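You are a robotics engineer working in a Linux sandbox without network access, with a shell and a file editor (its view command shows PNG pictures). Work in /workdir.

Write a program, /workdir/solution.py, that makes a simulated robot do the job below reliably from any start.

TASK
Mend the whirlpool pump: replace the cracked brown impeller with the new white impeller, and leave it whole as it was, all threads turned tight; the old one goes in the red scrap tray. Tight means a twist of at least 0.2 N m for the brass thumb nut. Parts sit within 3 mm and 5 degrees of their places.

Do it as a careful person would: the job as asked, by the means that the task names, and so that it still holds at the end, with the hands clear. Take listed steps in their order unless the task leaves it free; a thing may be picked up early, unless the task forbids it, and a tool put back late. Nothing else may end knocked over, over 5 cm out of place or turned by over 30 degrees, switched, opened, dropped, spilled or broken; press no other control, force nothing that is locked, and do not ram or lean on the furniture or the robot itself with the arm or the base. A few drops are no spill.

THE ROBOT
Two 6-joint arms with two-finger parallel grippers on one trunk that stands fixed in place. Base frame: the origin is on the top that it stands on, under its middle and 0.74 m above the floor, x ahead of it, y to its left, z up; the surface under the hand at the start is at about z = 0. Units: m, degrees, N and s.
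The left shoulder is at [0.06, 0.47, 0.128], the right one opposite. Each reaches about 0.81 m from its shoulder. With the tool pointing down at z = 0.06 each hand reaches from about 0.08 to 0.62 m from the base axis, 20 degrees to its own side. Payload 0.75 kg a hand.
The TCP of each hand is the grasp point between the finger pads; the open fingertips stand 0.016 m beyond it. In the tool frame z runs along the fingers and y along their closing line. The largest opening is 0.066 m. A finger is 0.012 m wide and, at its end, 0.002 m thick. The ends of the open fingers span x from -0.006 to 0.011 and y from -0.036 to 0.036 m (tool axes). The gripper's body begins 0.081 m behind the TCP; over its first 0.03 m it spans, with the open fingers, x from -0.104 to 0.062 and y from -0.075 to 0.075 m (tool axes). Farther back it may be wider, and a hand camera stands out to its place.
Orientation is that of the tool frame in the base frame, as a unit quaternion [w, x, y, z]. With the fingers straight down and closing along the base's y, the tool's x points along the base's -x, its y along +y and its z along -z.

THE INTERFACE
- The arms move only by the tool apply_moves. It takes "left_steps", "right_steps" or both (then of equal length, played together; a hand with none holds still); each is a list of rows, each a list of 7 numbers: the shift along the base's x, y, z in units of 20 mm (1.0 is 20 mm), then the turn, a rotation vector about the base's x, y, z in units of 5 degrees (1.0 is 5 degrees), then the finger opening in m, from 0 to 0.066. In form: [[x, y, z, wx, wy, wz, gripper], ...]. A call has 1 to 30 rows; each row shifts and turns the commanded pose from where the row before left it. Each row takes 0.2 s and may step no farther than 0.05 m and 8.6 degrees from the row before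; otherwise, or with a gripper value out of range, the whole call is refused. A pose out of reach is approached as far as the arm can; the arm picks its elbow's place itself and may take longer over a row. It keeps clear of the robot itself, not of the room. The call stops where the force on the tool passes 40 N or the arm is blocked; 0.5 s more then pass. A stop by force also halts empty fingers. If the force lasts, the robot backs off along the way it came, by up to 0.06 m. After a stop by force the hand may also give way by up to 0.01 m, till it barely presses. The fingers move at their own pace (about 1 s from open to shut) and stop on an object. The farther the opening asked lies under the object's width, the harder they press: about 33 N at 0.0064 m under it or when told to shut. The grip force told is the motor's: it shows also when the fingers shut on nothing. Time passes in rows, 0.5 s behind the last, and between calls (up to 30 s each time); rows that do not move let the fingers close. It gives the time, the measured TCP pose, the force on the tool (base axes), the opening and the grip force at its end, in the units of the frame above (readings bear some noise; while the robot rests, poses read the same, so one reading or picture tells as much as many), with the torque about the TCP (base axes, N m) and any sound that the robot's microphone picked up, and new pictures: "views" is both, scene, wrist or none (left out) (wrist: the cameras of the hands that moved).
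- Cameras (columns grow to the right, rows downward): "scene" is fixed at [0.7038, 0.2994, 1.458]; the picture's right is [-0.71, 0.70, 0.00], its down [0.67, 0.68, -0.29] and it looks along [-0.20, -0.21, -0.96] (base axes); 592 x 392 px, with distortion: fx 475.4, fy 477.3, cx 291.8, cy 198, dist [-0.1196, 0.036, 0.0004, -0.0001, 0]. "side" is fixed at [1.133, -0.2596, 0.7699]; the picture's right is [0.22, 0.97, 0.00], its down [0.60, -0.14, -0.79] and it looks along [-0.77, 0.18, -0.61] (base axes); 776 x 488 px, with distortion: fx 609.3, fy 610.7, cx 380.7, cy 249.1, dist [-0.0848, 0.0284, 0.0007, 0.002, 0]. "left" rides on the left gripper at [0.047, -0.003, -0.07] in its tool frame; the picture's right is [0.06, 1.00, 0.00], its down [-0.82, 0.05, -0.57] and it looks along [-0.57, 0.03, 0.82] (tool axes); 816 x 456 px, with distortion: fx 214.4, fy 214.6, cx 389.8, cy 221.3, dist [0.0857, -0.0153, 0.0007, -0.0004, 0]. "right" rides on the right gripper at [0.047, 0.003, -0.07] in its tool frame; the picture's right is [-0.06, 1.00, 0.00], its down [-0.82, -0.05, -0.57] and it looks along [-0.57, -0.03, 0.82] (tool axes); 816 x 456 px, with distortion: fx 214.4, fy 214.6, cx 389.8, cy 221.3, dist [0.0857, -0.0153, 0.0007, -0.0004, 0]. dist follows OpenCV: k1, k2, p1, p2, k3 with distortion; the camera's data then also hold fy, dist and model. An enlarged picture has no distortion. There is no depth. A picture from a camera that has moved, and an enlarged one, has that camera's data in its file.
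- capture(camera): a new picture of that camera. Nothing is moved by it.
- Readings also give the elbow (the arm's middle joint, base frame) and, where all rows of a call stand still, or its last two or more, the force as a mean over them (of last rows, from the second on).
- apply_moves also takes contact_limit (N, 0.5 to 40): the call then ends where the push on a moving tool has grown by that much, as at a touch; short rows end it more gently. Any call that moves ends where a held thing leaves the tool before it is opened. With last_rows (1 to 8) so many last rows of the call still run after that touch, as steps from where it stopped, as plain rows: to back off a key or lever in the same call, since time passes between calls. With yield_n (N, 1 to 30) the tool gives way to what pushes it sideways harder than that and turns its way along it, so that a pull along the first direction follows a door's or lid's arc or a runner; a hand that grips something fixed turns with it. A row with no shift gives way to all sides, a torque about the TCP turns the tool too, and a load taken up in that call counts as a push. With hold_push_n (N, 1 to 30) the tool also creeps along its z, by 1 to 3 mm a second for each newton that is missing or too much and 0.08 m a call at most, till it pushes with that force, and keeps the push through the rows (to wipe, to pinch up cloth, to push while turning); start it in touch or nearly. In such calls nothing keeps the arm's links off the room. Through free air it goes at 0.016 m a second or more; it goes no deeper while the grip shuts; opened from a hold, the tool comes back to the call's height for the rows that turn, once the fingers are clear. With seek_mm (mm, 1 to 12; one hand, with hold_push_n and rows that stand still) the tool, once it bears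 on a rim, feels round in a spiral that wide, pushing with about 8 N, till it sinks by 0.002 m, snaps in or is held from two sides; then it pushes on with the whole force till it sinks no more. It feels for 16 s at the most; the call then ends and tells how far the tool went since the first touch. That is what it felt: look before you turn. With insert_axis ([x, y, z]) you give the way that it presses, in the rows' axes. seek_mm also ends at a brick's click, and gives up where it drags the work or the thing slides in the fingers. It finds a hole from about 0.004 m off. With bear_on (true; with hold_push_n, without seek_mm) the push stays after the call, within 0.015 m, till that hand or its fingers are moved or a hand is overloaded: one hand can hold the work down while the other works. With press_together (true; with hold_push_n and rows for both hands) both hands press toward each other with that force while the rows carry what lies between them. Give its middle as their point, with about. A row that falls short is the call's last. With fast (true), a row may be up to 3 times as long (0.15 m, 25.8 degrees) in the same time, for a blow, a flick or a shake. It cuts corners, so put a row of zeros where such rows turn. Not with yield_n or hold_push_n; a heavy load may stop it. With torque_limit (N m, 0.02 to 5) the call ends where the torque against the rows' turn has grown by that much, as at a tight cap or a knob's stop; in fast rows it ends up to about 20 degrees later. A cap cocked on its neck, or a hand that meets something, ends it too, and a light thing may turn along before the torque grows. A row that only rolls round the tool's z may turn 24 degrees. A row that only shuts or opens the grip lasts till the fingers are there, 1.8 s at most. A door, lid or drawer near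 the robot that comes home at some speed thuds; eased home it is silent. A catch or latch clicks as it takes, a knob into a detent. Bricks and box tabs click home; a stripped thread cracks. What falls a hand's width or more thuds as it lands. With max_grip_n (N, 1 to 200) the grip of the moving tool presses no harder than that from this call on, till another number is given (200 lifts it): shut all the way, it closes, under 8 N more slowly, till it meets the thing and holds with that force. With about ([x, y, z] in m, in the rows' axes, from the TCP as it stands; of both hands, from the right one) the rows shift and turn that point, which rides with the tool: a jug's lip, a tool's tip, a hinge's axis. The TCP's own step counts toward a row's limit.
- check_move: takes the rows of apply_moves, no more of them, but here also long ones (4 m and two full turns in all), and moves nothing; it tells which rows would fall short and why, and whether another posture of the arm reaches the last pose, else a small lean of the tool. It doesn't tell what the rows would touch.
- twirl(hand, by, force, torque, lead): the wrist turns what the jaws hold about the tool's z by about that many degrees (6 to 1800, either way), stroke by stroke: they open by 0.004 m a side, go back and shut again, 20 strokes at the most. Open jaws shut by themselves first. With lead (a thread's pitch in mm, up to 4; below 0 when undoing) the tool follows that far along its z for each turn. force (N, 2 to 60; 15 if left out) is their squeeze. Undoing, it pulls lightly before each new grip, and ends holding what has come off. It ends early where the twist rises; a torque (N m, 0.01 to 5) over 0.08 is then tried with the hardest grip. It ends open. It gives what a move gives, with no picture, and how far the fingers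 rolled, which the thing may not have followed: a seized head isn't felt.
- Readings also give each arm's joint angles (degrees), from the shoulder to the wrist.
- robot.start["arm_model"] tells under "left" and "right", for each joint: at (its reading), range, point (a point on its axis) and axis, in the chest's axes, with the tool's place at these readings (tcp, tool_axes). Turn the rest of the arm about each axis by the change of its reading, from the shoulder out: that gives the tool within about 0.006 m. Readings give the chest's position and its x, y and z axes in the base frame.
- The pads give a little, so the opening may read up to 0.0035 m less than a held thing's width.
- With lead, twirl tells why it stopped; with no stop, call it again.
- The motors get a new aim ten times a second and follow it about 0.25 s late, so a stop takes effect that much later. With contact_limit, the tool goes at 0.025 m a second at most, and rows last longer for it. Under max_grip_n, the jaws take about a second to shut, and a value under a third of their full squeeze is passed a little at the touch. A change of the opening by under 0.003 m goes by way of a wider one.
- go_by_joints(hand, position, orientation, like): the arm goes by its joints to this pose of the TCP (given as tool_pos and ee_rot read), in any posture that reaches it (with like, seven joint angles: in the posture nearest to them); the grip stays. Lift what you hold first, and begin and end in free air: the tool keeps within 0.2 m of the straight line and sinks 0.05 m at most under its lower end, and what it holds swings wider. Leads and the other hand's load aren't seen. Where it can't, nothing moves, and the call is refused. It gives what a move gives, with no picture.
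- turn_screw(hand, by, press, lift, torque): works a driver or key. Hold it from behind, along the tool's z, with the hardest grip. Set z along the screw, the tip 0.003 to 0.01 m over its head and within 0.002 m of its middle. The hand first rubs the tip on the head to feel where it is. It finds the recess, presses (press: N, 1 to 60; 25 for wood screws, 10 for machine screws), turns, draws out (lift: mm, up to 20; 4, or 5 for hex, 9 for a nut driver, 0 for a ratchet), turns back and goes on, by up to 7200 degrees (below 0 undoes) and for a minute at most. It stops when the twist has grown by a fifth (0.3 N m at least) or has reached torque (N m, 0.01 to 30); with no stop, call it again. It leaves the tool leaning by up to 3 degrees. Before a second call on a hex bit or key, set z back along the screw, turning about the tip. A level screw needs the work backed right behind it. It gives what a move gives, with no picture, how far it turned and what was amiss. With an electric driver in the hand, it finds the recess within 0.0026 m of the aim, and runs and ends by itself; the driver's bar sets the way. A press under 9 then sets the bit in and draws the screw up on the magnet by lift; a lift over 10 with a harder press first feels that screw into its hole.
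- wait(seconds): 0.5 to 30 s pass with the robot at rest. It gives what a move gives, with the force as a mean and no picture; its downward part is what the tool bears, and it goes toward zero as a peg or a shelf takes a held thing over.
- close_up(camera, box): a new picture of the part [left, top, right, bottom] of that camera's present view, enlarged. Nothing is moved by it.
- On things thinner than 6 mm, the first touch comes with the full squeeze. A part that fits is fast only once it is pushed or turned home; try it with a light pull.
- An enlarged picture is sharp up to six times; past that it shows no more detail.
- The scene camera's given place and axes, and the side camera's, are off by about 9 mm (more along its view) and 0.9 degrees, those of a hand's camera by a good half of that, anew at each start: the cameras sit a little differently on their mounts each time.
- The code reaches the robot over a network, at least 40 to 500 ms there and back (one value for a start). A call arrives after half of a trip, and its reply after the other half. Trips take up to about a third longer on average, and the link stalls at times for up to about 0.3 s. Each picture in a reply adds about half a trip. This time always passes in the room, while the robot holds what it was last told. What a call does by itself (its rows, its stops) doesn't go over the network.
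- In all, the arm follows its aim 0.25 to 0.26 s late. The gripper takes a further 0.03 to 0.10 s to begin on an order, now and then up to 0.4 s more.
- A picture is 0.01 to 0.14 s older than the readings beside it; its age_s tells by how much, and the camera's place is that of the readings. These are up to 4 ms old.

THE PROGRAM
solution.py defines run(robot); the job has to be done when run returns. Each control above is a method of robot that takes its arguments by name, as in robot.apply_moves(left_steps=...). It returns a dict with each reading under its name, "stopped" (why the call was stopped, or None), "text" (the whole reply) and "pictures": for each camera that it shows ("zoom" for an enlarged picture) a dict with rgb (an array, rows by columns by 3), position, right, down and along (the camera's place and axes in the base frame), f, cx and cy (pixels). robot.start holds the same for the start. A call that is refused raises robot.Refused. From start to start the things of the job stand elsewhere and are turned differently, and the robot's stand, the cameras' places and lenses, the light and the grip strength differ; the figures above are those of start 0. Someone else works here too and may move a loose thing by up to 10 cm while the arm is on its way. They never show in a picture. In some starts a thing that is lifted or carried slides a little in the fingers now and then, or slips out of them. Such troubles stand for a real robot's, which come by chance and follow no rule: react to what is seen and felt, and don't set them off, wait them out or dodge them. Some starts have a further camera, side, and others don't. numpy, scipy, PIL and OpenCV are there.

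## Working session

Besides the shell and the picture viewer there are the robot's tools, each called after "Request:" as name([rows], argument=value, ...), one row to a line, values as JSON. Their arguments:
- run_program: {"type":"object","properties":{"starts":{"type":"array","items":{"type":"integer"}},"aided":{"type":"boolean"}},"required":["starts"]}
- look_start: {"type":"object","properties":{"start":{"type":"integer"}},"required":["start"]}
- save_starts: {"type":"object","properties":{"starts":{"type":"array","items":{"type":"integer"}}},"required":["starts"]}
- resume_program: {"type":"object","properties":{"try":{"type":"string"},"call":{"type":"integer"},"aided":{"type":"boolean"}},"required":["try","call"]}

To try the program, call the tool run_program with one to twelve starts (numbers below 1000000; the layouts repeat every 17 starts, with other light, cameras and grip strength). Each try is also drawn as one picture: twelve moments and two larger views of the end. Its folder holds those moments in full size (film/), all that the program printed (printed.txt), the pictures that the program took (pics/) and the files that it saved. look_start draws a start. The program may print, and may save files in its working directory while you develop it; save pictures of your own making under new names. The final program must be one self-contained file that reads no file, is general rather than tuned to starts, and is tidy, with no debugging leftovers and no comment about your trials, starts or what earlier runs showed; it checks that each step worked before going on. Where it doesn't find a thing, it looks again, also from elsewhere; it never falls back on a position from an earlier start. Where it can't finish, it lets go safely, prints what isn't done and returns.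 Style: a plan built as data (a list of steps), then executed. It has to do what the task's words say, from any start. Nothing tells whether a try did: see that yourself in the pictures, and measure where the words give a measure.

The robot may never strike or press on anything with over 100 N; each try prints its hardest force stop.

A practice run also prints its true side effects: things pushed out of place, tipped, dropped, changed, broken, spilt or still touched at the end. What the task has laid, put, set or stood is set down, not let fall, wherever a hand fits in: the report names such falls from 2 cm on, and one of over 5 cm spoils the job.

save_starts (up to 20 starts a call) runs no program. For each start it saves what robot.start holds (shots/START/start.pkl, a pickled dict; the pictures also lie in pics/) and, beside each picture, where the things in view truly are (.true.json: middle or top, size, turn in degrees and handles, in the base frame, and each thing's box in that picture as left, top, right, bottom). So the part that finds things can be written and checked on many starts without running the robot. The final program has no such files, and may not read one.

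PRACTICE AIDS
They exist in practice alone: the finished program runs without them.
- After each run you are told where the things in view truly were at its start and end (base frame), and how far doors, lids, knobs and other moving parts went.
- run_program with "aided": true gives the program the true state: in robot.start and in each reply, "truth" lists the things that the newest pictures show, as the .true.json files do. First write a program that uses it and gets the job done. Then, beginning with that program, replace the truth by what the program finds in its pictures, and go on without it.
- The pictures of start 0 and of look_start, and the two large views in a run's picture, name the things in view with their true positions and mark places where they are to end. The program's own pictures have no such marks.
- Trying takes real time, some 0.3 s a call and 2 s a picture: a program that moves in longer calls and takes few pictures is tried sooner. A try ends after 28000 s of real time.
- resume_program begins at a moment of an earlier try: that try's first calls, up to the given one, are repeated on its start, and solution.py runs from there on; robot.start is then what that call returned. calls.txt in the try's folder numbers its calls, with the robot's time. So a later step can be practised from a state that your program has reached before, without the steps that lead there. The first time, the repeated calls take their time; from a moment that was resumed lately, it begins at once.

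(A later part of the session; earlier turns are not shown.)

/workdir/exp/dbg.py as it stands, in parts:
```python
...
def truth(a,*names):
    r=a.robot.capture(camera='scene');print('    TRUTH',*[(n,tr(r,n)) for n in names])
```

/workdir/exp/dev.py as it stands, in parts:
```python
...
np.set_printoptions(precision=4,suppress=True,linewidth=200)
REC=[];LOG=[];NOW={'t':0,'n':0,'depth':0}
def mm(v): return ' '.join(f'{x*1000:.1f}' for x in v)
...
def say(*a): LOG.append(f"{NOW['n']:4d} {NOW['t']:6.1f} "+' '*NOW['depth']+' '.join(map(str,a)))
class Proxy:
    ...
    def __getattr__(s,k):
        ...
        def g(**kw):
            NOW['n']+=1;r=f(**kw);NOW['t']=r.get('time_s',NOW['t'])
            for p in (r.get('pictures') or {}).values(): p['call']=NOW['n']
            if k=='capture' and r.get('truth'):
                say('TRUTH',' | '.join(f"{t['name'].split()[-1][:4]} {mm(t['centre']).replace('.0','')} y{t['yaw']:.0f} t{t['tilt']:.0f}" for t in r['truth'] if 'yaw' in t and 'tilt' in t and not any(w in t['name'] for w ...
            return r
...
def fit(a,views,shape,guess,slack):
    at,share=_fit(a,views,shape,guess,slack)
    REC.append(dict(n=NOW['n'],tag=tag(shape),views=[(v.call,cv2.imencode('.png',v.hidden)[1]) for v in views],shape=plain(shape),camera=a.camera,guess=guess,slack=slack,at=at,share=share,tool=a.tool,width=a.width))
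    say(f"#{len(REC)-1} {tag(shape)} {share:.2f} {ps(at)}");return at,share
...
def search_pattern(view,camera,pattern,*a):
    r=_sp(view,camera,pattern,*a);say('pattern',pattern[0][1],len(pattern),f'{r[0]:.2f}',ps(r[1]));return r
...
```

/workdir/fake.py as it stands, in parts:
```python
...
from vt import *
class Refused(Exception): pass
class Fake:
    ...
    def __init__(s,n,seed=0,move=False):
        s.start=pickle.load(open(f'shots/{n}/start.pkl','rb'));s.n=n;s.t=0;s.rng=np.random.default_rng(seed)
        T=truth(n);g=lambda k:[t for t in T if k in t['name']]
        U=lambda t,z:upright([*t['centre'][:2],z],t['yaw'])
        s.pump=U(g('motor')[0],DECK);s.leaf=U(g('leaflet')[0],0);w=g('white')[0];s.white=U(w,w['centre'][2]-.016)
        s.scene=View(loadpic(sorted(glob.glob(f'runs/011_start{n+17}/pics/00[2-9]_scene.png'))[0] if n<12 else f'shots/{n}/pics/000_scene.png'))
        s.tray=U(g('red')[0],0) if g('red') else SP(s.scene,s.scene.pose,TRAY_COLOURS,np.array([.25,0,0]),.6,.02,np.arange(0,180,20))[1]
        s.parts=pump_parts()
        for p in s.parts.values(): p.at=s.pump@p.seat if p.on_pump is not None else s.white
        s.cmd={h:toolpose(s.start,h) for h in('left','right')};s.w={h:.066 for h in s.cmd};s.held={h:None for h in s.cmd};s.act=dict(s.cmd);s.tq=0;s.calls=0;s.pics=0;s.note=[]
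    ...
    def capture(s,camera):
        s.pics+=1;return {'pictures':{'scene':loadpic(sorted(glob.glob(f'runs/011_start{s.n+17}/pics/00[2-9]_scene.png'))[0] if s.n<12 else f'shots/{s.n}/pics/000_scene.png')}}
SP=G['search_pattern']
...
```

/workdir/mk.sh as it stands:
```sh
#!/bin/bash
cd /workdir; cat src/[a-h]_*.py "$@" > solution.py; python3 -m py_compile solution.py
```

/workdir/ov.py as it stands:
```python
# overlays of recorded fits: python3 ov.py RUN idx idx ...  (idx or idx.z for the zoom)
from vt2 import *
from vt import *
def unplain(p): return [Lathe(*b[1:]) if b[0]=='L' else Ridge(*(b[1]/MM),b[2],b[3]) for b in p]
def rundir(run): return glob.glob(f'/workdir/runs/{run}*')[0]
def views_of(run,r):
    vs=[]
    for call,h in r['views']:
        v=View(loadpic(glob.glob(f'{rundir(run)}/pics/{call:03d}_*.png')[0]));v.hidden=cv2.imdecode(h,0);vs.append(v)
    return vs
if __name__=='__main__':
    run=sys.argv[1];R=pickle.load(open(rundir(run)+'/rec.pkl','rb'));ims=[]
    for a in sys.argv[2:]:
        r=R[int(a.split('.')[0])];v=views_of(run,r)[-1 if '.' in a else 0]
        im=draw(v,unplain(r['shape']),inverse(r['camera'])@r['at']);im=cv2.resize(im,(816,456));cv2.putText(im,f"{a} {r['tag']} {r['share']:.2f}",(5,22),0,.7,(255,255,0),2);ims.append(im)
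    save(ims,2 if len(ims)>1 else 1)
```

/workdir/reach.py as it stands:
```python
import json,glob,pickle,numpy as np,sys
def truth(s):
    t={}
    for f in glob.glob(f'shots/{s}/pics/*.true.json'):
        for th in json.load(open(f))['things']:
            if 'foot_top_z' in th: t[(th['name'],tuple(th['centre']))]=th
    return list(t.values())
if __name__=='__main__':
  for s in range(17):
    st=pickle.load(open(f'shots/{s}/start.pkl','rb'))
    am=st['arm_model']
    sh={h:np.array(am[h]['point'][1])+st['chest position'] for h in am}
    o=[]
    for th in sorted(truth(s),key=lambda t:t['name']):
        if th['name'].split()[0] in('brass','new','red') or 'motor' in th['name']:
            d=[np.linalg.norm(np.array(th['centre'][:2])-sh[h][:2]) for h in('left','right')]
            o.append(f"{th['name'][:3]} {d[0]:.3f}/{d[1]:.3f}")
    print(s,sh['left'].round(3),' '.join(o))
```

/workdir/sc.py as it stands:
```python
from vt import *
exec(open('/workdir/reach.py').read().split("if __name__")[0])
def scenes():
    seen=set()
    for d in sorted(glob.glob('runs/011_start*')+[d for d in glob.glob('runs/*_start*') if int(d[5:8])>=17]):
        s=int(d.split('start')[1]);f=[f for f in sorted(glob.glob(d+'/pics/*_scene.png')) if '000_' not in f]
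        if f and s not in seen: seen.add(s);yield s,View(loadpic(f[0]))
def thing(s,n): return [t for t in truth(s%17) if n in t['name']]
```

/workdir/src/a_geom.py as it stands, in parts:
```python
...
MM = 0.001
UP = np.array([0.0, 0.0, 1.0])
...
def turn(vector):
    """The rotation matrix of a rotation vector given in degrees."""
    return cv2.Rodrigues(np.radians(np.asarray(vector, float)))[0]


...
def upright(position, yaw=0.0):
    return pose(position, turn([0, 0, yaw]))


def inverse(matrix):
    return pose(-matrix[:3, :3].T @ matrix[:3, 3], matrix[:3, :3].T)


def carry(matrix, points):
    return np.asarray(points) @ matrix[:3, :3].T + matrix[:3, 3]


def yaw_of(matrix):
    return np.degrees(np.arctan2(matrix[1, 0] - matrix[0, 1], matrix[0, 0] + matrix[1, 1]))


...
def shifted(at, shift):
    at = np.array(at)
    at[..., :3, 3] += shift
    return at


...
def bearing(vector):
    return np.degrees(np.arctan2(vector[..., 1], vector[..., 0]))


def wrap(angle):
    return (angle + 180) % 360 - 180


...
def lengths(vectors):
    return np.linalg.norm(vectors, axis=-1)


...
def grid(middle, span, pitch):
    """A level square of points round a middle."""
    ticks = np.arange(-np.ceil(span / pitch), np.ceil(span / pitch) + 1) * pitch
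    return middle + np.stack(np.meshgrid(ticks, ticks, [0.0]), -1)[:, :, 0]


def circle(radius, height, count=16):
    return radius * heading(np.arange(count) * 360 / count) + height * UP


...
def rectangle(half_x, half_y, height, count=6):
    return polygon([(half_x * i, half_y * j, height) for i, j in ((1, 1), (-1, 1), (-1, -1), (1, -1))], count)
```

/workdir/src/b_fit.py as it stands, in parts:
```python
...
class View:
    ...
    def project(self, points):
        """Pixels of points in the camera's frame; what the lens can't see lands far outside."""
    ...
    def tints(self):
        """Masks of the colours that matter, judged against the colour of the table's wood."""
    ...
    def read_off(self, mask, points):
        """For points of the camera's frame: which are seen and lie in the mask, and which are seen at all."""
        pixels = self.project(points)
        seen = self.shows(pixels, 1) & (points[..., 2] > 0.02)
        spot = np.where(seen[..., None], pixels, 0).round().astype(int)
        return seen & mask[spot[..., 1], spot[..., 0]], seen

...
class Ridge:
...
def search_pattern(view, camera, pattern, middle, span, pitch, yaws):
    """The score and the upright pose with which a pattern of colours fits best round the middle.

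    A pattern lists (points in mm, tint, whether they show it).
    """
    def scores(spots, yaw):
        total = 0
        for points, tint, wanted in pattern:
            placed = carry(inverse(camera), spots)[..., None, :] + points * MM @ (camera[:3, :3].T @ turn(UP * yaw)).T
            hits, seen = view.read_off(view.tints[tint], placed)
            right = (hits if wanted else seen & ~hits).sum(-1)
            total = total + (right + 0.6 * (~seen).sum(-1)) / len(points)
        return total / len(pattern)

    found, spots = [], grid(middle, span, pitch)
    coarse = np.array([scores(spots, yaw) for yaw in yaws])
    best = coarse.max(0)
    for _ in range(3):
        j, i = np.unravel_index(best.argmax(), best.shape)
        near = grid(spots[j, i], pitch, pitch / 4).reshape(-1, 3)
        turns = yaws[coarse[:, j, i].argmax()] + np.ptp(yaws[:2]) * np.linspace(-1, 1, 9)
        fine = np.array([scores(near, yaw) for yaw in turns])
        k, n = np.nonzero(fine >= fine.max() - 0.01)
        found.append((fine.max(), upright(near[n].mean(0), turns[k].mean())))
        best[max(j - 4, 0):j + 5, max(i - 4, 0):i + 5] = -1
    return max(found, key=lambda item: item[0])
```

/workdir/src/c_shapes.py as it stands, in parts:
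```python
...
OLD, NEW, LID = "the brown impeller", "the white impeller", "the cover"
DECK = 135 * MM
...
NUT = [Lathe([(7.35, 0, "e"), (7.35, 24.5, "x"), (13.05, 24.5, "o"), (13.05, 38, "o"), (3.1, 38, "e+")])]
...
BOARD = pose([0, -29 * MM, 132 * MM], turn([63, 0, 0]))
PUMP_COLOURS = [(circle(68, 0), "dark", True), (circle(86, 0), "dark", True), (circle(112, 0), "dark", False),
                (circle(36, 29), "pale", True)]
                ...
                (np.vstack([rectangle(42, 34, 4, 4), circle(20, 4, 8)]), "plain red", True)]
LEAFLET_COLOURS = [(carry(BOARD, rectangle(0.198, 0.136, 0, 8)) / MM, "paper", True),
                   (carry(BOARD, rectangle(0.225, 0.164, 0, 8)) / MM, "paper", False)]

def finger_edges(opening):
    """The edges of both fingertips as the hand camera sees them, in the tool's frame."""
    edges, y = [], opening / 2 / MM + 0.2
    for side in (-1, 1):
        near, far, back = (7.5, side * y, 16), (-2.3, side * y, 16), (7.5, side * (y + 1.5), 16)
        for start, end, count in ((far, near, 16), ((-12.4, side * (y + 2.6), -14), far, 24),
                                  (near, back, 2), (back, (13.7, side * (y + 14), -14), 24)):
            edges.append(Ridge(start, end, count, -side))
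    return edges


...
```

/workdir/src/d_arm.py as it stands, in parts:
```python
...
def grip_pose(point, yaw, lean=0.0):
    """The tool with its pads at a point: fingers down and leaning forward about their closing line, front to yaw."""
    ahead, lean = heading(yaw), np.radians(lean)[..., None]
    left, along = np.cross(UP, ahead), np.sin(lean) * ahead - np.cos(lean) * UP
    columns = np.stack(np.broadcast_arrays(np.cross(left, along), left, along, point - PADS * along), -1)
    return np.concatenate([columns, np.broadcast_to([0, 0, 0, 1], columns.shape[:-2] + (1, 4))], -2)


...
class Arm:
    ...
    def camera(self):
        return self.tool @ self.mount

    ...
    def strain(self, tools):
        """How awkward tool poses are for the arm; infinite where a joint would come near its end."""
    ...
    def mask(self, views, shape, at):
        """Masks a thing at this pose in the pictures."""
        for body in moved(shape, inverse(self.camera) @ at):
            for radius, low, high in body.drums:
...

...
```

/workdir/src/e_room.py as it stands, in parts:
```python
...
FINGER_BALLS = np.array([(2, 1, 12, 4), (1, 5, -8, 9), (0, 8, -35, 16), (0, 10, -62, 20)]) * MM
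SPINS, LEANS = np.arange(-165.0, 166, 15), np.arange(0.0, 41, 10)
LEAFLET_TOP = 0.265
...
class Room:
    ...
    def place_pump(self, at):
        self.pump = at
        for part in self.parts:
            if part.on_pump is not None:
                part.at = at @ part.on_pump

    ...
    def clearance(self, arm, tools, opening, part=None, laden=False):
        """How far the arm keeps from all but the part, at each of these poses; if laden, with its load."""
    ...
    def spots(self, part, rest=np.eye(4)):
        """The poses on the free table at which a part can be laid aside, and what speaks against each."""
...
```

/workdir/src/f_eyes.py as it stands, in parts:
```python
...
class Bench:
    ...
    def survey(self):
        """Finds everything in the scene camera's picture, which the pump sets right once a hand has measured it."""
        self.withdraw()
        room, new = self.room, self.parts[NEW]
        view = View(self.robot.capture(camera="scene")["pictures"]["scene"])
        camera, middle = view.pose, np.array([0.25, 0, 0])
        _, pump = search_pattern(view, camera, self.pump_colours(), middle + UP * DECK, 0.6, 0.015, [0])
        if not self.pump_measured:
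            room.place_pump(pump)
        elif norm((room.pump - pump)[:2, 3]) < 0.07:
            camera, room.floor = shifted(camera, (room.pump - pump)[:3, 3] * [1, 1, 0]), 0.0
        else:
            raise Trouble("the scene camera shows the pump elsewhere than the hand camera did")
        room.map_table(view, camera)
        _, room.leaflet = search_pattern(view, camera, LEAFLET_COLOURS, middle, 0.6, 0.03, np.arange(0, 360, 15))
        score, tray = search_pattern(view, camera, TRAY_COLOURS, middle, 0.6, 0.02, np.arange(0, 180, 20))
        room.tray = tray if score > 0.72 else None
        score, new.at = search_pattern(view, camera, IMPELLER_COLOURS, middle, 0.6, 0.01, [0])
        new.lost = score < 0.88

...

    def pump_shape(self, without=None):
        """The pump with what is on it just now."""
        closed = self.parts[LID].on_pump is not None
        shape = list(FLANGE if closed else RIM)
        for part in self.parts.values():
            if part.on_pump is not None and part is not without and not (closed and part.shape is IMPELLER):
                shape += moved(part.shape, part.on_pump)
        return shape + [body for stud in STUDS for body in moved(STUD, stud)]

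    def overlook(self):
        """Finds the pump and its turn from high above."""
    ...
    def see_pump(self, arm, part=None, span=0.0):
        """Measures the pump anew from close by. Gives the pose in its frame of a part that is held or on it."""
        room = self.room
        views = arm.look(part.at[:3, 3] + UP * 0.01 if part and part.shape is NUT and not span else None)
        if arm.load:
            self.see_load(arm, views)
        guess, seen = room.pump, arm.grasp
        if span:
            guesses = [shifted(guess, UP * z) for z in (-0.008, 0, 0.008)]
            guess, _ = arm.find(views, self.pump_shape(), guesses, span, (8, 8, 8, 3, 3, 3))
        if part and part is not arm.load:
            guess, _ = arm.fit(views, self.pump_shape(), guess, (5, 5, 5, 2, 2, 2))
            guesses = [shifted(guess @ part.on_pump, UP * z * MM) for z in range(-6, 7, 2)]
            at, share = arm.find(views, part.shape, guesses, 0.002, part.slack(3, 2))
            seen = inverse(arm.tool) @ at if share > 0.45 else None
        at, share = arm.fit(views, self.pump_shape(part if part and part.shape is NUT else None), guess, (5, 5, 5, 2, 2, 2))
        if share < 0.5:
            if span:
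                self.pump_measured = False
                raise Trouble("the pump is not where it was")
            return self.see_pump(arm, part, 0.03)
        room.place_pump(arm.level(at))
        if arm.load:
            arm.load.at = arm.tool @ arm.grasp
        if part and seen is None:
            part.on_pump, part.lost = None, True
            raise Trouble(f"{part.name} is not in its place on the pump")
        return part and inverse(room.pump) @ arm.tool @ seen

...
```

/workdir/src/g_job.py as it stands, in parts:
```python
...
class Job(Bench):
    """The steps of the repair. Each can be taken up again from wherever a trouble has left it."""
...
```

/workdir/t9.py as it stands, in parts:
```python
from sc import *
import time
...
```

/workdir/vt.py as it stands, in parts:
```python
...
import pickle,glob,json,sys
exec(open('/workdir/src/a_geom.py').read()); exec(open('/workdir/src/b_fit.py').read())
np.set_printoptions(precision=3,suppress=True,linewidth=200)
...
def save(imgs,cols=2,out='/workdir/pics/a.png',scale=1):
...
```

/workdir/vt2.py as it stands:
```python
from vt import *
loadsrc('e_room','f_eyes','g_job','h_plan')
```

```bash
cd /workdir && python3 - <<'E'
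import re
def sub(f,a,b):
    s=open(f).read();assert s.count(a)==1,(f,a,s.count(a));open(f,'w').write(s.replace(a,b))
sub('exp/dev.py',"for p in (r.get('pictures') or {}).values(): p['call']=NOW['n']","for p in (r.get('pictures') or {}).values(): p['call']=NOW['p'];NOW['p']+=1")
sub('exp/dev.py',"NOW={'t':0,","NOW={'p':0,'t':0,")
sub('exp/dev.py',"""                say('TRUTH',' | '.join(f"{t['name'].split()[-1][:4]} {mm(t['centre']).replace('.0','')} y{t['yaw']:.0f} t{t['tilt']:.0f}" for t in r['truth'] if 'yaw' in t and 'tilt' in t and not any(w in t['name'] for w in('leaflet','green'))))""",
"""                T=[f"{t['name'].split()[-1][:4]} {mm(t['centre']).replace('.0','')} y{t['yaw']:.0f} t{t['tilt']:.0f}" for t in r['truth'] if 'yaw' in t and 'tilt' in t]
                new=[t for t in T if t not in NOW.setdefault('T',[])];NOW['T']=(NOW['T']+new)[-14:]
                if new: say('TRUTH',' | '.join(new))""")
sub('ov.py',"""glob.glob(f'{rundir(run)}/pics/{call:03d}_*.png')[0]""","""sorted([f for f in glob.glob(f'{rundir(run)}/pics/*.png') if '/000_' not in f],key=lambda f:int(f.split('/')[-1].split('_')[0]))[call]""")
sub('src/f_eyes.py',"""            seen = inverse(arm.tool) @ at if share > 0.45 else None
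        at, share = arm.fit(views, self.pump_shape(part if part and part.shape is NUT else None), guess, (5, 5, 5, 2, 2, 2))
""","""            seen = inverse(arm.tool) @ at if share > 0.45 else None
            if part.shape is NUT:
                arm.mask(views, NUT, at)
        at, share = arm.fit(views, self.pump_shape(), guess, (5, 5, 5, 2, 2, 2))
""")
sub('src/f_eyes.py',"def pump_shape(self, without=None):","def pump_shape(self):")
sub('src/f_eyes.py',"if part.on_pump is not None and part is not without and not","if part.on_pump is not None and not")
E
cat > t13.py <<'E'
from sc import *
import time
rng=np.random.default_rng(int(sys.argv[1]) if sys.argv[1:] else 0)
for s,v in scenes():
    o=[];t=time.time()
    for k in range(3):
        sh=np.r_[rng.uniform(-.015,.015,2),0];cam=shifted(v.pose,sh)
        _,p=search_pattern(v,cam,PUMP_COLOURS,np.array([.25,0,DECK]),.6,.015,[0]);off=p[:2,3]-thing(s,'motor')[0]['centre'][:2]
        sc,at=search_pattern(v,cam,LEAFLET_COLOURS,np.array([.25,0,0]),.6,.025,np.arange(0,360,12));T=thing(s,'leaflet')[0]
        o.append(f"{_:.2f} {sc:.2f} {((at[:2,3]-T['centre'][:2]-off)*1000).round().astype(int)} {wrap(yaw_of(at)-T['yaw']):.0f}")
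    print(s,' | '.join(o),round((time.time()-t)/3,1))
E
export OMP_NUM_THREADS=1; python3 t13.py
```

```text
17 0.91 1.00 [-2 -7] 0 | 0.91 1.00 [-5 -7] 0 | 0.89 1.00 [-6 -6] 0 0.9
18 0.89 0.98 [ -4 -11] 1 | 0.89 0.98 [ -5 -10] 1 | 0.89 0.98 [-7 -8] 1 1.1
19 0.91 0.97 [4 0] 1 | 0.89 0.95 [-1 -1] 1 | 0.89 0.95 [2 0] 1 1.1
20 0.91 0.92 [2 2] 3 | 0.92 0.89 [1 2] 2 | 0.92 0.89 [1 0] 1 1.1
21 0.88 0.94 [12 -8] -2 | 0.88 0.94 [11 -1] -2 | 0.88 0.92 [ 7 -5] -2 1.0
22 0.92 0.98 [-3 -1] 1 | 0.91 0.98 [-4  0] 1 | 0.91 0.98 [-5 -1] 0 1.0
23 0.84 0.92 [-7 -4] -1 | 0.84 0.91 [-5 -4] -1 | 0.84 0.91 [ -6 -10] -1 1.0
24 0.92 1.00 [ -7 -18] 0 | 0.94 1.00 [ -7 -15] 0 | 0.92 1.00 [ -9 -16] 1 0.9
25 0.89 0.95 [  1 -11] 2 | 0.91 0.95 [ 4 -6] -1 | 0.91 0.95 [ 1 -7] 2 0.9
26 0.92 0.97 [-7 -3] 0 | 0.91 0.97 [-10  -3] -1 | 0.92 0.97 [-7 -7] 0 1.0
27 0.89 0.91 [-12 -11] 1 | 0.89 0.91 [-14  -4] -2 | 0.89 0.89 [-13 -11] -0 0.9
28 0.88 1.00 [-2 -5] 2 | 0.88 1.00 [ 0 -5] 2 | 0.89 1.00 [-3 -3] 2 0.9
12 0.91 0.96 [ 10 -11] 1 | 0.91 0.95 [ 10 -13] 0 | 0.91 0.93 [ 9 -9] 0 1.0
13 0.77 0.91 [-5 -7] 0 | 0.77 0.89 [  3 -13] 0 | 0.77 0.92 [-9  0] 0 1.1
14 0.89 1.00 [-2  0] 0 | 0.88 1.00 [-6  2] 1 | 0.89 1.00 [-6  1] 1 1.1
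15 0.91 0.95 [-1  0] -0 | 0.91 0.94 [5 0] -0 | 0.89 0.95 [ 5 -3] -0 1.0
```

```bash
cd /workdir && cat > t14.py <<'E'
from sc import *
import time
rng=np.random.default_rng(1)
def sc_(view,camera,pattern,spots,yaw):
    total=0
    for points,tint,wanted in pattern:
        placed=carry(inverse(camera),spots)[...,None,:]+points*MM@(camera[:3,:3].T@turn(UP*yaw)).T
        hits,seen=view.read_off(view.tints[tint],placed)
        total=total+((hits if wanted else seen&~hits).sum(-1)+.6*(~seen).sum(-1))/len(points)
    return total/len(pattern)
B=lambda *a:carry(BOARD,np.vstack([rectangle(*x) for x in a]))/MM
P={'old':LEAFLET_COLOURS,
 'fill':[(B((.198,.136,0,8)),'paper',True),(B((.17,.105,0,5),(.09,.05,0,3)),'paper',True),(B((.225,.164,0,8)),'paper',False),(B((.255,.2,0,8)),'paper',False)],
 'wide':[(B((.198,.136,0,6),(.17,.105,0,5),(.09,.05,0,2)),'paper',True),(B((.225,.164,0,7),(.255,.2,0,5)),'paper',False)]}
for s,v in scenes():
    T=thing(s,'leaflet')[0];o=[]
    for n,pat in P.items():
        m=[]
        for k in range(4):
            cam=shifted(v.pose,np.r_[rng.uniform(-.015,.015,2),0]);spots=grid(np.array([.25,0,0]),.6,.025);yaws=np.arange(0,360,12)+rng.uniform(0,12)
            C=np.array([sc_(v,cam,pat,spots,y) for y in yaws])
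            near=(lengths(spots[...,:2]-T['centre'][:2])<.07)[None]&(np.abs(wrap(yaws-T['yaw']))<20)[:,None,None]
            m.append((C[near].max(),C[~near].max()))
        m=np.array(m);o.append(f"{n} {m[:,0].min():.2f} {m[:,1].max():.2f} d{(m[:,0]-m[:,1]).min():.2f}")
    print(s,' | '.join(o),flush=True)
E
export OMP_NUM_THREADS=1; python3 t14.py
```

```text
17 old 0.91 0.72 d0.20 | fill 0.93 0.82 d0.13 | wide 0.93 0.82 d0.12
18 old 0.88 0.75 d0.14 | fill 0.95 0.78 d0.18 | wide 0.92 0.80 d0.12
19 old 0.80 0.72 d0.09 | fill 0.85 0.79 d0.10 | wide 0.87 0.78 d0.09
20 old 0.78 0.70 d0.08 | fill 0.85 0.78 d0.10 | wide 0.84 0.75 d0.10
21 old 0.80 0.70 d0.10 | fill 0.86 0.77 d0.10 | wide 0.88 0.77 d0.11
22 old 0.88 0.72 d0.16 | fill 0.93 0.81 d0.14 | wide 0.89 0.79 d0.11
23 old 0.78 0.80 d0.05 | fill 0.88 0.84 d0.04 | wide 0.85 0.83 d0.06
24 old 0.88 0.75 d0.14 | fill 0.93 0.83 d0.12 | wide 0.98 0.80 d0.18
25 old 0.83 0.72 d0.11 | fill 0.90 0.82 d0.08 | wide 0.86 0.82 d0.06
26 old 0.84 0.70 d0.14 | fill 0.93 0.80 d0.15 | wide 0.90 0.77 d0.15
27 old 0.78 0.71 d0.08 | fill 0.84 0.76 d0.10 | wide 0.82 0.76 d0.05
28 old 0.88 0.72 d0.16 | fill 0.91 0.80 d0.13 | wide 0.94 0.81 d0.13
12 old 0.81 0.72 d0.09 | fill 0.87 0.80 d0.07 | wide 0.87 0.78 d0.08
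13 old 0.67 0.70 d-0.02 | fill 0.79 0.78 d0.01 | wide 0.77 0.77 d0.02
14 old 0.88 0.70 d0.17 | fill 0.94 0.83 d0.11 | wide 0.92 0.79 d0.15
15 old 0.83 0.73 d0.11 | fill 0.92 0.79 d0.13 | wide 0.90 0.79 d0.11
```

```bash
cd /workdir && cat > t15.py <<'E'
exec(open('t14.py').read().split("for s,v in scenes")[0])
ims=[]
for s,v in scenes():
    if s not in (13,23,27,25): continue
    T=thing(s,'leaflet')[0];pat=P['fill'];cam=v.pose;spots=grid(np.array([.25,0,0]),.6,.025);yaws=np.arange(0,360,12)
    C=np.array([sc_(v,cam,pat,spots,y) for y in yaws])
    near=(lengths(spots[...,:2]-T['centre'][:2])<.07)[None]&(np.abs(wrap(yaws-T['yaw']))<20)[:,None,None]
    img=v.rgb.copy();img[v.tints['paper']]=img[v.tints['paper']]//2+np.array([0,0,127],np.uint8)
    for D,c in((C*near,(0,255,0)),(C*~near,(255,0,0))):
        k,j,i=np.unravel_index(D.argmax(),D.shape);at=upright(spots[j,i],yaws[k]);print(s,D.max(),spots[j,i],yaws[k],T['centre'],T['yaw'])
        for p in v.project(carry(inverse(cam)@at,pat[0][0]*MM)): cv2.circle(img,tuple(p.round().astype(int)),2,c,-1)
    ims.append(img)
save(ims)
E
export OMP_NUM_THREADS=1; python3 t15.py
```

```text
23 0.875 [ 0.35  -0.475  0.   ] 132 [0.395, -0.428, 0.133] 130.0
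23 0.78125 [ 0.35 -0.5   0.  ] 144 [0.395, -0.428, 0.133] 130.0
25 0.9421875 [ 0.425 -0.475  0.   ] 144 [0.428, -0.457, 0.133] 142.0
25 0.7890625 [ 0.425 -0.475  0.   ] 168 [0.428, -0.457, 0.133] 142.0
27 0.8828125 [ 0.425 -0.4    0.   ] 132 [0.443, -0.39, 0.133] 134.0
27 0.75 [ 0.375 -0.35   0.   ] 132 [0.443, -0.39, 0.133] 134.0
13 0.78125 [ 0.35  -0.375  0.   ] 144 [0.386, -0.376, 0.133] 138.0
13 0.7421875 [ 0.25  -0.175  0.   ] 288 [0.386, -0.376, 0.133] 138.0
```

View /workdir/pics/a.png

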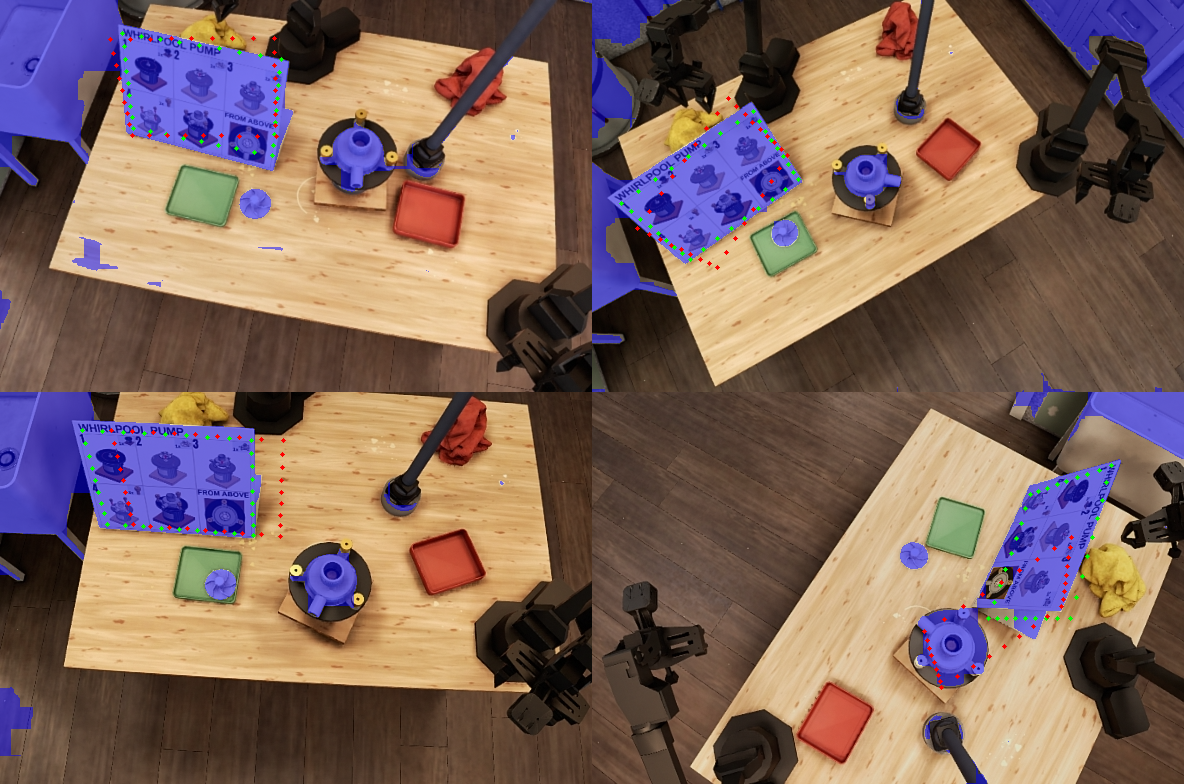

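```bash
cd /workdir && cat > ed.py <<'E'
def sub(f,a,b):
    s=open(f).read();assert s.count(a)==1,(f,a,s.count(a));open(f,'w').write(s.replace(a,b))
def cut(f,a,b,new):
    "replace from marker a up to (not including) marker b (None: end of file)"
    s=open(f).read();assert s.count(a)==1,(f,a,s.count(a));i=s.index(a);j=len(s) if b is None else s.index(b,i+1);open(f,'w').write(s[:i]+new+s[j:])
E
python3 - <<'E'
from ed import *
cut('src/b_fit.py',"    found, spots = [], grid(middle, span, pitch)",None,'''    found, spots, step = [], grid(middle, span, pitch), np.ptp(yaws[:2])
    coarse = np.array([scores(spots, yaw) for yaw in yaws])
    best = coarse.max(0)
    for _ in range(8):
        j, i = np.unravel_index(best.argmax(), best.shape)
        spot, yaw = spots[j, i], yaws[coarse[:, j, i].argmax()]
        for scale in (1, 1, 0.5):
            near = grid(spot, pitch * scale, pitch * scale / 3).reshape(-1, 3)
            turns = np.unique(yaw + step * scale * np.linspace(-1, 1, 5))
            fine = np.array([scores(near, yaw) for yaw in turns])
            k, n = np.nonzero(fine >= fine.max() - 0.01)
            spot, yaw = near[n].mean(0), turns[k].mean()
        found.append((fine.max(), upright(spot, yaw)))
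        best[max(j - 2, 0):j + 3, max(i - 2, 0):i + 3] = -1
    return max(found, key=lambda item: item[0])
''')
cut('src/c_shapes.py',"LEAFLET_COLOURS = ","\n\ndef finger_edges",'''LEAFLET_COLOURS = [(carry(BOARD, rectangle(x * MM, y * MM, 0, 8)) / MM, "paper", inside)
                   for x, y, inside in ((198, 136, True), (150, 90, True), (225, 164, False), (250, 190, False))]
''')
sub('src/f_eyes.py',"middle, 0.6, 0.03, np.arange(0, 360, 15))","middle, 0.6, 0.025, np.arange(0, 360, 12))")
E
export OMP_NUM_THREADS=1; python3 t13.py 3 & python3 t9.py > /tmp/t9.txt; wait; cat /tmp/t9.txt
```

```text
17 0.89 1.00 [-7 -6] 1 | 0.91 1.00 [-7 -8] 1 | 0.89 1.00 [-6 -6] 0 1.6
18 0.91 0.98 [  4 -16] 1 | 0.91 0.98 [  3 -16] 1 | 0.91 0.97 [  1 -16] 1 1.6
19 0.92 0.95 [2 4] 2 | 0.91 0.96 [5 2] 0 | 0.91 0.95 [2 4] 1 1.6
20 0.92 0.92 [3 5] 1 | 0.92 0.91 [1 3] 2 | 0.92 0.91 [1 5] 1 1.5
21 0.88 0.96 [11 -5] -2 | 0.88 0.96 [10 -5] -2 | 0.88 0.96 [10 -5] -2 1.7
22 0.91 0.98 [-4  1] 1 | 0.91 0.98 [-6  0] 1 | 0.91 0.98 [-5  1] 1 1.6
23 0.84 0.93 [-9 -6] -1 | 0.84 0.93 [-5 -5] -0 | 0.84 0.92 [-4 -5] -0 1.6
24 0.92 1.00 [ -8 -13] -0 | 0.92 1.00 [ -7 -15] -0 | 0.92 1.00 [ -9 -15] -0 1.7
25 0.91 0.96 [ 1 -7] 1 | 0.91 0.96 [ 1 -7] 1 | 0.91 0.96 [ 0 -7] 1 1.7
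26 0.92 0.98 [-7 -1] -0 | 0.92 0.98 [-10  -5] 0 | 0.92 0.98 [-8 -1] -0 1.7
27 0.89 0.91 [-13 -10] 0 | 0.91 0.90 [-12 -12] 0 | 0.89 0.91 [-12 -11] 1 1.6
28 0.89 1.00 [ 4 -6] 1 | 0.89 1.00 [-1 -6] 1 | 0.89 1.00 [-1 -5] 1 1.7
12 0.91 0.94 [  8 -10] -0 | 0.91 0.94 [  8 -11] -0 | 0.91 0.94 [  8 -10] -1 1.6
13 0.77 0.90 [-5 -6] 0 | 0.77 0.90 [-6 -9] 0 | 0.77 0.90 [-4 -9] 0 1.8
14 0.89 1.00 [-4  2] -0 | 0.89 1.00 [-3  0] -0 | 0.89 1.00 [-4 -1] 0 1.8
15 0.92 0.98 [ 0 -1] -0 | 0.91 0.96 [4 0] 1 | 0.91 0.97 [ 4 -4] -0 1.9
17 mot 0.89 [-1  6] | whi 1.00 [-3  0] | red 0.93 [-1  0] -90 | lea 1.00 [-7 -5] 1 1.8
18 mot 0.91 [-3 -6] | whi 1.00 [ 2 -1] | red 1.00 [ 6 -3] 2 | lea 0.98 [  5 -16] -0 1.6
19 mot 0.89 [ -8 -17] | whi 1.00 [-2  6] | red 1.00 [-3  3] 1 | lea 0.95 [-2  4] 2 1.6
20 mot 0.92 [-7 -9] | whi 1.00 [6 7] | red 0.93 [11 -2] -90 | lea 0.92 [2 4] 2 1.7
21 mot 0.89 [-16  -5] | whi 1.00 [ 3 -4] | red 1.00 [-2 -2] -3 | lea 0.96 [ 11 -12] -2 1.7
22 mot 0.92 [4 5] | whi 1.00 [-1  4] | red 1.00 [ 2 -1] -1 | lea 0.98 [-4  2] 1 1.7
23 mot 0.84 [-33 -28] | whi 1.00 [5 1] | red 0.94 [33 28] | lea 0.93 [-6 -4] -1 1.7
24 mot 0.92 [ 16 -12] | whi 1.00 [ 2 -6] | red 1.00 [ 4 -6] -1 | lea 1.00 [ -8 -12] -0 1.7
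25 mot 0.91 [ -3 -22] | whi 1.00 [2 3] | red 1.00 [0 7] -0 | lea 0.96 [ 1 -5] 0 1.6
26 mot 0.92 [-2 -6] | whi 1.00 [-3  0] | red 1.00 [2 6] | lea 0.98 [-7 -2] -0 1.6
27 mot 0.91 [-5 -7] | whi 1.00 [ 1 -8] | red 1.00 [8 2] -4 | lea 0.90 [-10 -11] 1 1.6
28 mot 0.89 [-10  -7] | whi 1.00 [-1  2] | red 1.00 [-1  1] 2 | lea 0.99 [-3 -3] 2 1.7
12 mot 0.91 [ 15 -14] | whi 1.00 [-2 -2] | red 0.96 [-7  0] -2 | lea 0.94 [  9 -11] -1 1.9
13 mot 0.77 [-8 13] | whi 1.00 [0 2] | red 1.00 [4 1] -0 | lea 0.91 [ -3 -10] 1 1.7
14 mot 0.89 [20  8] | whi 1.00 [0 2] | red 1.00 [1 2] 0 | lea 1.00 [-2  1] 0 1.6
15 mot 0.91 [-1  5] | whi 1.00 [-1  3] | red 1.00 [2 3] 3 | lea 0.96 [ 4 -5] 1 1.7
```

```bash
cd /workdir && python3 - <<'E'
s=open('fake.py').read()
s=s.replace("sorted(glob.glob(f'runs/011_start{n+17}/pics/00[2-9]_scene.png'))[0] if n<12 else f'shots/{n}/pics/000_scene.png'","scenefile(n)").replace("sorted(glob.glob(f'runs/011_start{s.n+17}/pics/00[2-9]_scene.png'))[0] if s.n<12 else f'shots/{s.n}/pics/000_scene.png'","scenefile(s.n)")
s=s.replace("class Refused","""def scenefile(n):
    for d in sorted(glob.glob('runs/011_start*')+[d for d in glob.glob('runs/*_start*') if int(d[5:8])>=17]):
        f=[f for f in sorted(glob.glob(d+'/pics/0*_scene.png')) if '000_' not in f]
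        if f and int(d.split('start')[1])%17==n: return f[0]
    return f'shots/{n}/pics/000_scene.png'
class Refused""",1)
open('fake.py','w').write(s)
E
export OMP_NUM_THREADS=1; python3 fake.py 12 13 & python3 fake.py 14 15; wait; ./mk.sh exp/dev.py
```

```text
14 489s calls 161 pics 95 cpu 26 Tr0/320 Gfir:r0,0 P(-0.00,-0.27) Tr0/320 Gsec:r0,0 P(-0.06,-0.18) Tr0/320 Gthi:r0,0 P(0.39,-0.15) Gcov:r20,-15 P(0.15,0.15) Gbro:r10,0 P(0.38,0.04) Gnone Gnone Gnone Gnone Gnone Gnone Gnone Gnone Gnone Gnone Gnone Gnone strain@484r[0.27, -0.14, 0.4, 57.59, 10.0] ['  no arm can take the white impeller', '  no arm can take the white impeller', '  no arm can take the white impeller', '  no arm can take the white impeller', '  no arm can take the white impeller', '  no arm can take the white impeller', 'Not done: push the white impeller onto the shaft; put the cover back; screw the first nut on tight; screw the second nut on tight; screw the third nut on tight; take the hands away']
12 983s calls 329 pics 186 cpu 42 Tl0/320 Gfir:l0,0 P(0.09,0.21) Tr0/320 Gsec:r0,0 P(0.42,-0.09) Tl0/320 Gthi:l0,0 P(0.39,0.06) Gcov:r0,0 P(0.45,-0.24) Gbro:r0,0 P(0.22,-0.24) Gwhi:l0,15 Gcov:r0,0 Gfir:l0,0 Tl0/320 Gsec:r0,0 Tr0/320 Gthi:l0,0 Tl0/320 []
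15 969s calls 328 pics 186 cpu 39 Tl0/320 Gfir:l0,0 P(0.09,0.18) Tr0/320 Gsec:r0,0 P(0.09,-0.21) Tl0/320 Gthi:l0,0 P(0.21,0.21) Gcov:r0,0 P(0.48,-0.18) Gbro:r0,0 P(0.25,-0.25) Gwhi:l0,15 Gcov:r0,0 Gfir:l0,0 Tl0/320 Gsec:r0,0 Tr0/320 Gthi:l0,0 Tl0/320 []
13 1003s calls 334 pics 186 cpu 34 Tr0/320 Gfir:r0,0 P(0.03,-0.21) Tl0/320 Gsec:l0,0 P(0.30,0.15) Tr0/320 Gthi:r0,0 P(-0.06,-0.15) Gcov:l10,0 P(0.45,0.12) Gbro:l10,0 P(0.09,0.25) Gwhi:r20,0 Gcov:l10,0 Gfir:r0,0 Tr0/320 Gsec:l0,0 Tl0/320 Gthi:r0,0 Tr0/320 []
```

```bash
cd /workdir && cat > t16.py <<'E'
import fake,io,contextlib
from fake import *
fake.F=F=Fake(14)
job=Job(F);job.survey();job.overlook();job.survey();room=job.room
print([(t['name'],t['centre'],t['yaw']) for t in truth(14)])
p=job.parts[NEW]
for arm in job.arms:
    yaws=bearing(p.middle-arm.shoulder)+SPINS
    for lean in (0,10,20,30,40,50):
        T=grip_pose(p.middle,yaws,float(lean));E=np.stack([T,shifted(T,UP*p.rise)])
        st=arm.strain(E).max(0);g=room.clearance(arm,E,p.opening,p).min(0)
        print(arm.side,lean,' '.join('  .' if np.isinf(a) else f'{b*1000:3.0f}' for a,b in zip(st,g)))
E
export OMP_NUM_THREADS=1; python3 t16.py; cp runs/017_start14/pics/$(ls runs/017_start14/pics | grep scene.png | sed -n 2p) pics/a.png
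```

```text
[('pump motor', [0.174, -0.099, 0.081], 126.0), ('pump cover', [0.174, -0.099, 0.167], 126.0), ('new white impeller', [0.561, -0.07, 0.016], 133.0), ('brass thumb nut', [0.111, -0.145, 0.16], 126.0), ('brass thumb nut', [0.238, -0.143, 0.16], 126.0), ('brass thumb nut', [0.152, -0.024, 0.16], 126.0), ('cracked brown impeller', [0.174, -0.099, 0.155], 126.0), ('pump leaflet', [0.395, -0.424, 0.133], 140.0), ('red scrap tray', [0.383, 0.039, 0.015], 138.0), ('green spares tray', [0.511, -0.254, 0.007], 134.0)]
left 0   .   .   .   .   .   .   .   .   .   .   .   .   .   .   .   .   .   .   .   .   .   .   .
left 10   .   .   .   .   .   .   .   .   .   .   .   .   .   .   .   .   .   .   .   .   .   .   .
left 20   .   .   .   .   .   .   .   .   .   .   .   .   .   .   .   .   .   .   .   .   .   .   .
left 30   .   .   .   .   .   .   .   .   .   .   .   .   .   .   .   .   .   .   .   .   .   .   .
left 40   .   .   .   .   .   .   .   .   .   .   .   .   .   .   .   .   .   .   .   .   .   .   .
left 50   .   .   .   .   .   .   .   .   .   .  18  18  18   .   .   .   .   .   .   .   .   .   .
right 0   .   .   .   .   .   .   .   .   .   .   .   .   .   .   .   .   .   .   .   .   .   .   .
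right 10   .   .   .   .   .   .   .   .   .   .   .   .   .   .   .   .   .   .   .   .   .   .   .
right 20   .   .   .   .   .   .   .   .   .   . -47 -47 -48   .   .   .   .   .   .   .   .   .   .
right 30   .   .   .   .   .   .   .   . -37 -39 -29 -25 -26 -32 -44   .   .   .   .   .   .   .   .
right 40   .   .   .   .   .   .   .   . -27 -28 -16 -10 -11 -20 -31   .   .   .   .   .   .   .   .
right 50   .   .   .   .   .   .   . -13 -19 -21  -9   .  -4 -14 -31 -46   .   .   .   .   .   .   .
```

View /workdir/pics/a.png

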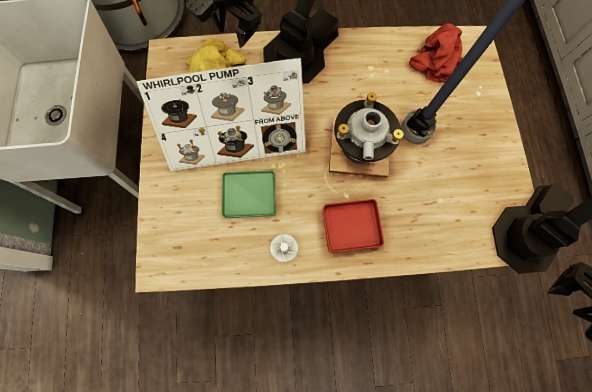

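```bash
cd /workdir && python3 - <<'E'
from ed import *
sub('src/e_room.py',"SPINS, LEANS = np.arange(-165.0, 166, 15), np.arange(0.0, 41, 10)","SPINS, LEANS = np.arange(-165.0, 166, 15), np.array([0.0, 10, 20, 30, 40, 45, 50])")
sub('src/e_room.py',"""        for part in self.parts:
            if part.at is not None and not part.lost""","""        if self.tray is not None:
            drums += [(x, y, 0.008, 0.03) for x, y, _ in carry(self.tray, rectangle(0.074, 0.064, 0, 4))]
        for part in self.parts:
            if part.at is not None and not part.lost""")
E
export OMP_NUM_THREADS=1; python3 fake.py 14 0 1 2 3 4 5 6 & python3 fake.py 7 8 9 10 11 16 13; wait; ./mk.sh exp/dev.py
```

```text
14 963s calls 328 pics 186 cpu 65 Tr0/320 Gfir:r0,0 P(-0.00,-0.27) Tr0/320 Gsec:r0,0 P(-0.06,-0.18) Tr0/320 Gthi:r0,0 P(0.39,-0.15) Gcov:r20,-15 P(0.15,0.15) Gbro:r10,0 P(0.38,0.04) Gwhi:l50,-15 Gcov:r20,0 Gfir:r0,0 Tr0/320 Gsec:r0,0 Tr0/320 Gthi:r0,0 Tr0/320 []
7 1182s calls 374 pics 190 cpu 69 Tl0/320 Gfir:l0,0 P(0.24,0.27) Tl0/320 Gsec:l0,0 P(0.33,0.24) Tr10/125 Gthi:r10,0 P(0.39,-0.18) Gcov:l10,0 P(-0.15,0.15) Gbro:l0,0 P(0.09,0.15) Gwhi:r30,0 Gcov:l10,0 Gfir:l0,0 Tl0/320 Gsec:l0,0 Tl0/320 Gthi:r10,0 Tr10/125 []
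8 1163s calls 370 pics 190 cpu 55 Tr0/320 Gfir:r0,0 P(0.09,-0.18) Tr0/320 Gsec:r0,0 P(0.15,-0.27) Tr20/125 Gthi:r10,0 P(-0.03,-0.15) Gcov:r0,0 P(-0.09,-0.27) Gbro:r20,0 P(0.10,0.15) Gwhi:r0,0 Gcov:r0,0 Gfir:r0,0 Tr0/320 Gsec:r0,0 Tr0/320 Gthi:r10,0 Tr20/125 []
0 1210s calls 379 pics 190 cpu 64 Tr0/320 Gfir:r0,0 P(0.15,-0.15) Tl0/320 Gsec:l0,0 P(0.27,0.27) Tr20/125 Gthi:r10,0 P(0.03,-0.15) Gcov:l0,0 P(-0.15,0.15) Gbro:l0,0 P(0.10,0.16) Gwhi:r40,0 Gcov:l0,0 Gfir:r0,0 Tr0/320 Gsec:l0,0 Tl0/320 Gthi:r10,0 Tr20/125 []
9 966s calls 326 pics 186 cpu 63 Tr0/320 Gfir:r0,0 P(0.06,-0.24) Tr0/320 Gsec:r0,0 P(0.00,-0.15) Tr0/320 Gthi:r0,0 P(-0.06,-0.24) Gcov:l20,0 P(0.42,0.12) Gbro:l20,0 P(0.10,0.17) Gwhi:r0,15 Gcov:l20,0 Gfir:r0,0 Tr0/320 Gsec:r0,30 Tr0/320 Gthi:r0,0 Tr0/320 []
1 1209s calls 380 pics 190 cpu 65 Tl0/320 Gfir:l0,0 P(0.27,0.30) Tl0/320 Gsec:l0,0 P(0.15,-0.06) Tl20/125 Gthi:l20,0 P(-0.12,0.15) Gcov:r30,0 P(-0.06,-0.21) Gbro:l0,0 P(0.07,0.19) Gwhi:r30,0 Gcov:r30,0 Gfir:l0,0 Tl0/320 Gsec:l0,0 Tl0/320 Gthi:l10,0 Tl20/125 []
10 1179s calls 374 pics 190 cpu 59 Tl0/320 Gfir:l0,0 P(0.24,0.27) Tl0/320 Gsec:l0,0 P(0.33,0.27) Tl30/125 Gthi:l20,0 P(0.18,-0.12) Gcov:l0,0 P(-0.21,0.18) Gbro:l0,0 P(0.04,0.21) Gwhi:r30,-30 Gcov:l0,0 Gfir:l0,0 Tl0/320 Gsec:l0,0 Tl0/320 Gthi:l20,0 Tl30/125 []
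2 1192s calls 376 pics 190 cpu 59 Tr0/320 Gfir:r0,0 P(0.12,-0.21) Tl0/320 Gsec:l0,0 P(0.27,0.21) Tr10/125 Gthi:r10,0 P(0.03,-0.15) Gcov:r10,0 P(-0.09,-0.21) Gbro:l10,0 P(0.06,0.20) Gwhi:l10,15 Gcov:r10,0 Gfir:r0,0 Tr0/320 Gsec:l0,0 Tl0/320 Gthi:r10,0 Tr10/125 []
11 1007s calls 336 pics 186 cpu 54 Tr0/320 Gfir:r0,0 P(0.09,-0.15) Tl0/320 Gsec:l0,0 P(0.33,0.24) Tr0/320 Gthi:r0,0 P(-0.03,-0.15) Gcov:l0,0 P(-0.18,0.21) Gbro:l0,0 gap1 P(0.07,0.24) Gwhi:r10,-15 Gcov:l0,0 Gfir:r0,0 Tr0/320 Gsec:l0,0 Tl0/320 Gthi:r0,15 Tr0/320 []
3 1178s calls 374 pics 190 cpu 49 Tr0/320 Gfir:r0,0 P(0.12,-0.27) Tr0/320 Gsec:r0,0 P(0.03,-0.21) Tr10/125 Gthi:r10,0 P(-0.06,-0.15) Gcov:r0,0 P(-0.12,-0.27) Gbro:l10,0 P(0.07,0.16) Gwhi:r10,0 Gcov:r0,0 Gfir:r0,0 Tr0/320 Gsec:r0,0 Tr0/320 Gthi:r10,0 Tr10/125 []
16 965s calls 326 pics 186 cpu 54 Tr0/320 Gfir:r0,0 P(-0.06,-0.15) Tr0/320 Gsec:r0,0 P(-0.09,-0.24) Tr0/320 Gthi:r10,0 P(0.06,-0.12) Gcov:l20,0 P(0.33,0.21) Gbro:l20,0 P(0.05,0.21) Gwhi:l30,0 Gcov:l20,0 Gfir:r0,0 Tr0/320 Gsec:r0,0 Tr0/320 Gthi:r10,-15 Tr0/320 []
4 991s calls 336 pics 190 cpu 58 Tl0/320 Gfir:l0,0 P(-0.00,0.24) Tr0/240 Gsec:r0,0 P(0.33,-0.09) Tl0/320 Gthi:l0,0 P(-0.03,0.15) Gcov:r20,0 P(0.51,-0.09) Gbro:r20,0 P(0.21,-0.28) Gwhi:l0,15 Gcov:r20,15 Gfir:l0,0 Tl0/320 Gsec:r0,0 Tr0/240 gap3 Gthi:l0,-15 Tl0/320 []
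13 1002s calls 334 pics 186 cpu 52 Tr0/320 Gfir:r0,0 P(0.03,-0.21) Tl0/320 Gsec:l0,0 P(0.30,0.15) Tr0/320 Gthi:r0,0 P(-0.06,-0.15) Gcov:l10,0 P(0.45,0.12) Gbro:l10,0 P(0.09,0.25) Gwhi:r20,0 Gcov:l10,0 Gfir:r0,0 Tr0/320 Gsec:l0,0 Tl0/320 Gthi:r0,0 Tr0/320 []
5 1244s calls 407 pics 196 cpu 55 Tl0/320 Gfir:l10,0 P(0.27,0.27) Tl0/320 Gsec:l0,0 P(0.18,-0.03) Tl30/100 Gthi:l30,0 P(0.15,-0.15) Gcov:l10,0 P(-0.18,0.18) Gbro:l0,0 P(0.05,0.23) Gnone Gwhi:r20,-15 P(0.00,-0.18) Gwhi:r30,15 Gcov:l10,0 Gfir:l10,0 Tl0/320 Gsec:l0,0 Tl0/320 Gthi:l30,0 Tl30/100 []
6 960s calls 331 pics 190 cpu 52 Tr0/320 Gfir:r0,0 P(-0.09,-0.21) Tr0/240 Gsec:r0,0 P(-0.09,-0.33) Tr0/320 Gthi:r0,0 P(-0.18,-0.27) Gcov:r20,0 gap0 P(-0.18,0.09) Gbro:r10,15 gap-12 gap3 P(0.06,0.10) gap-1 Gwhi:r0,-15 Gcov:r20,0 Gfir:r0,0 Tr0/320 Gsec:r0,0 Tr0/240 gap3 Gthi:r0,0 Tr0/320 []
```

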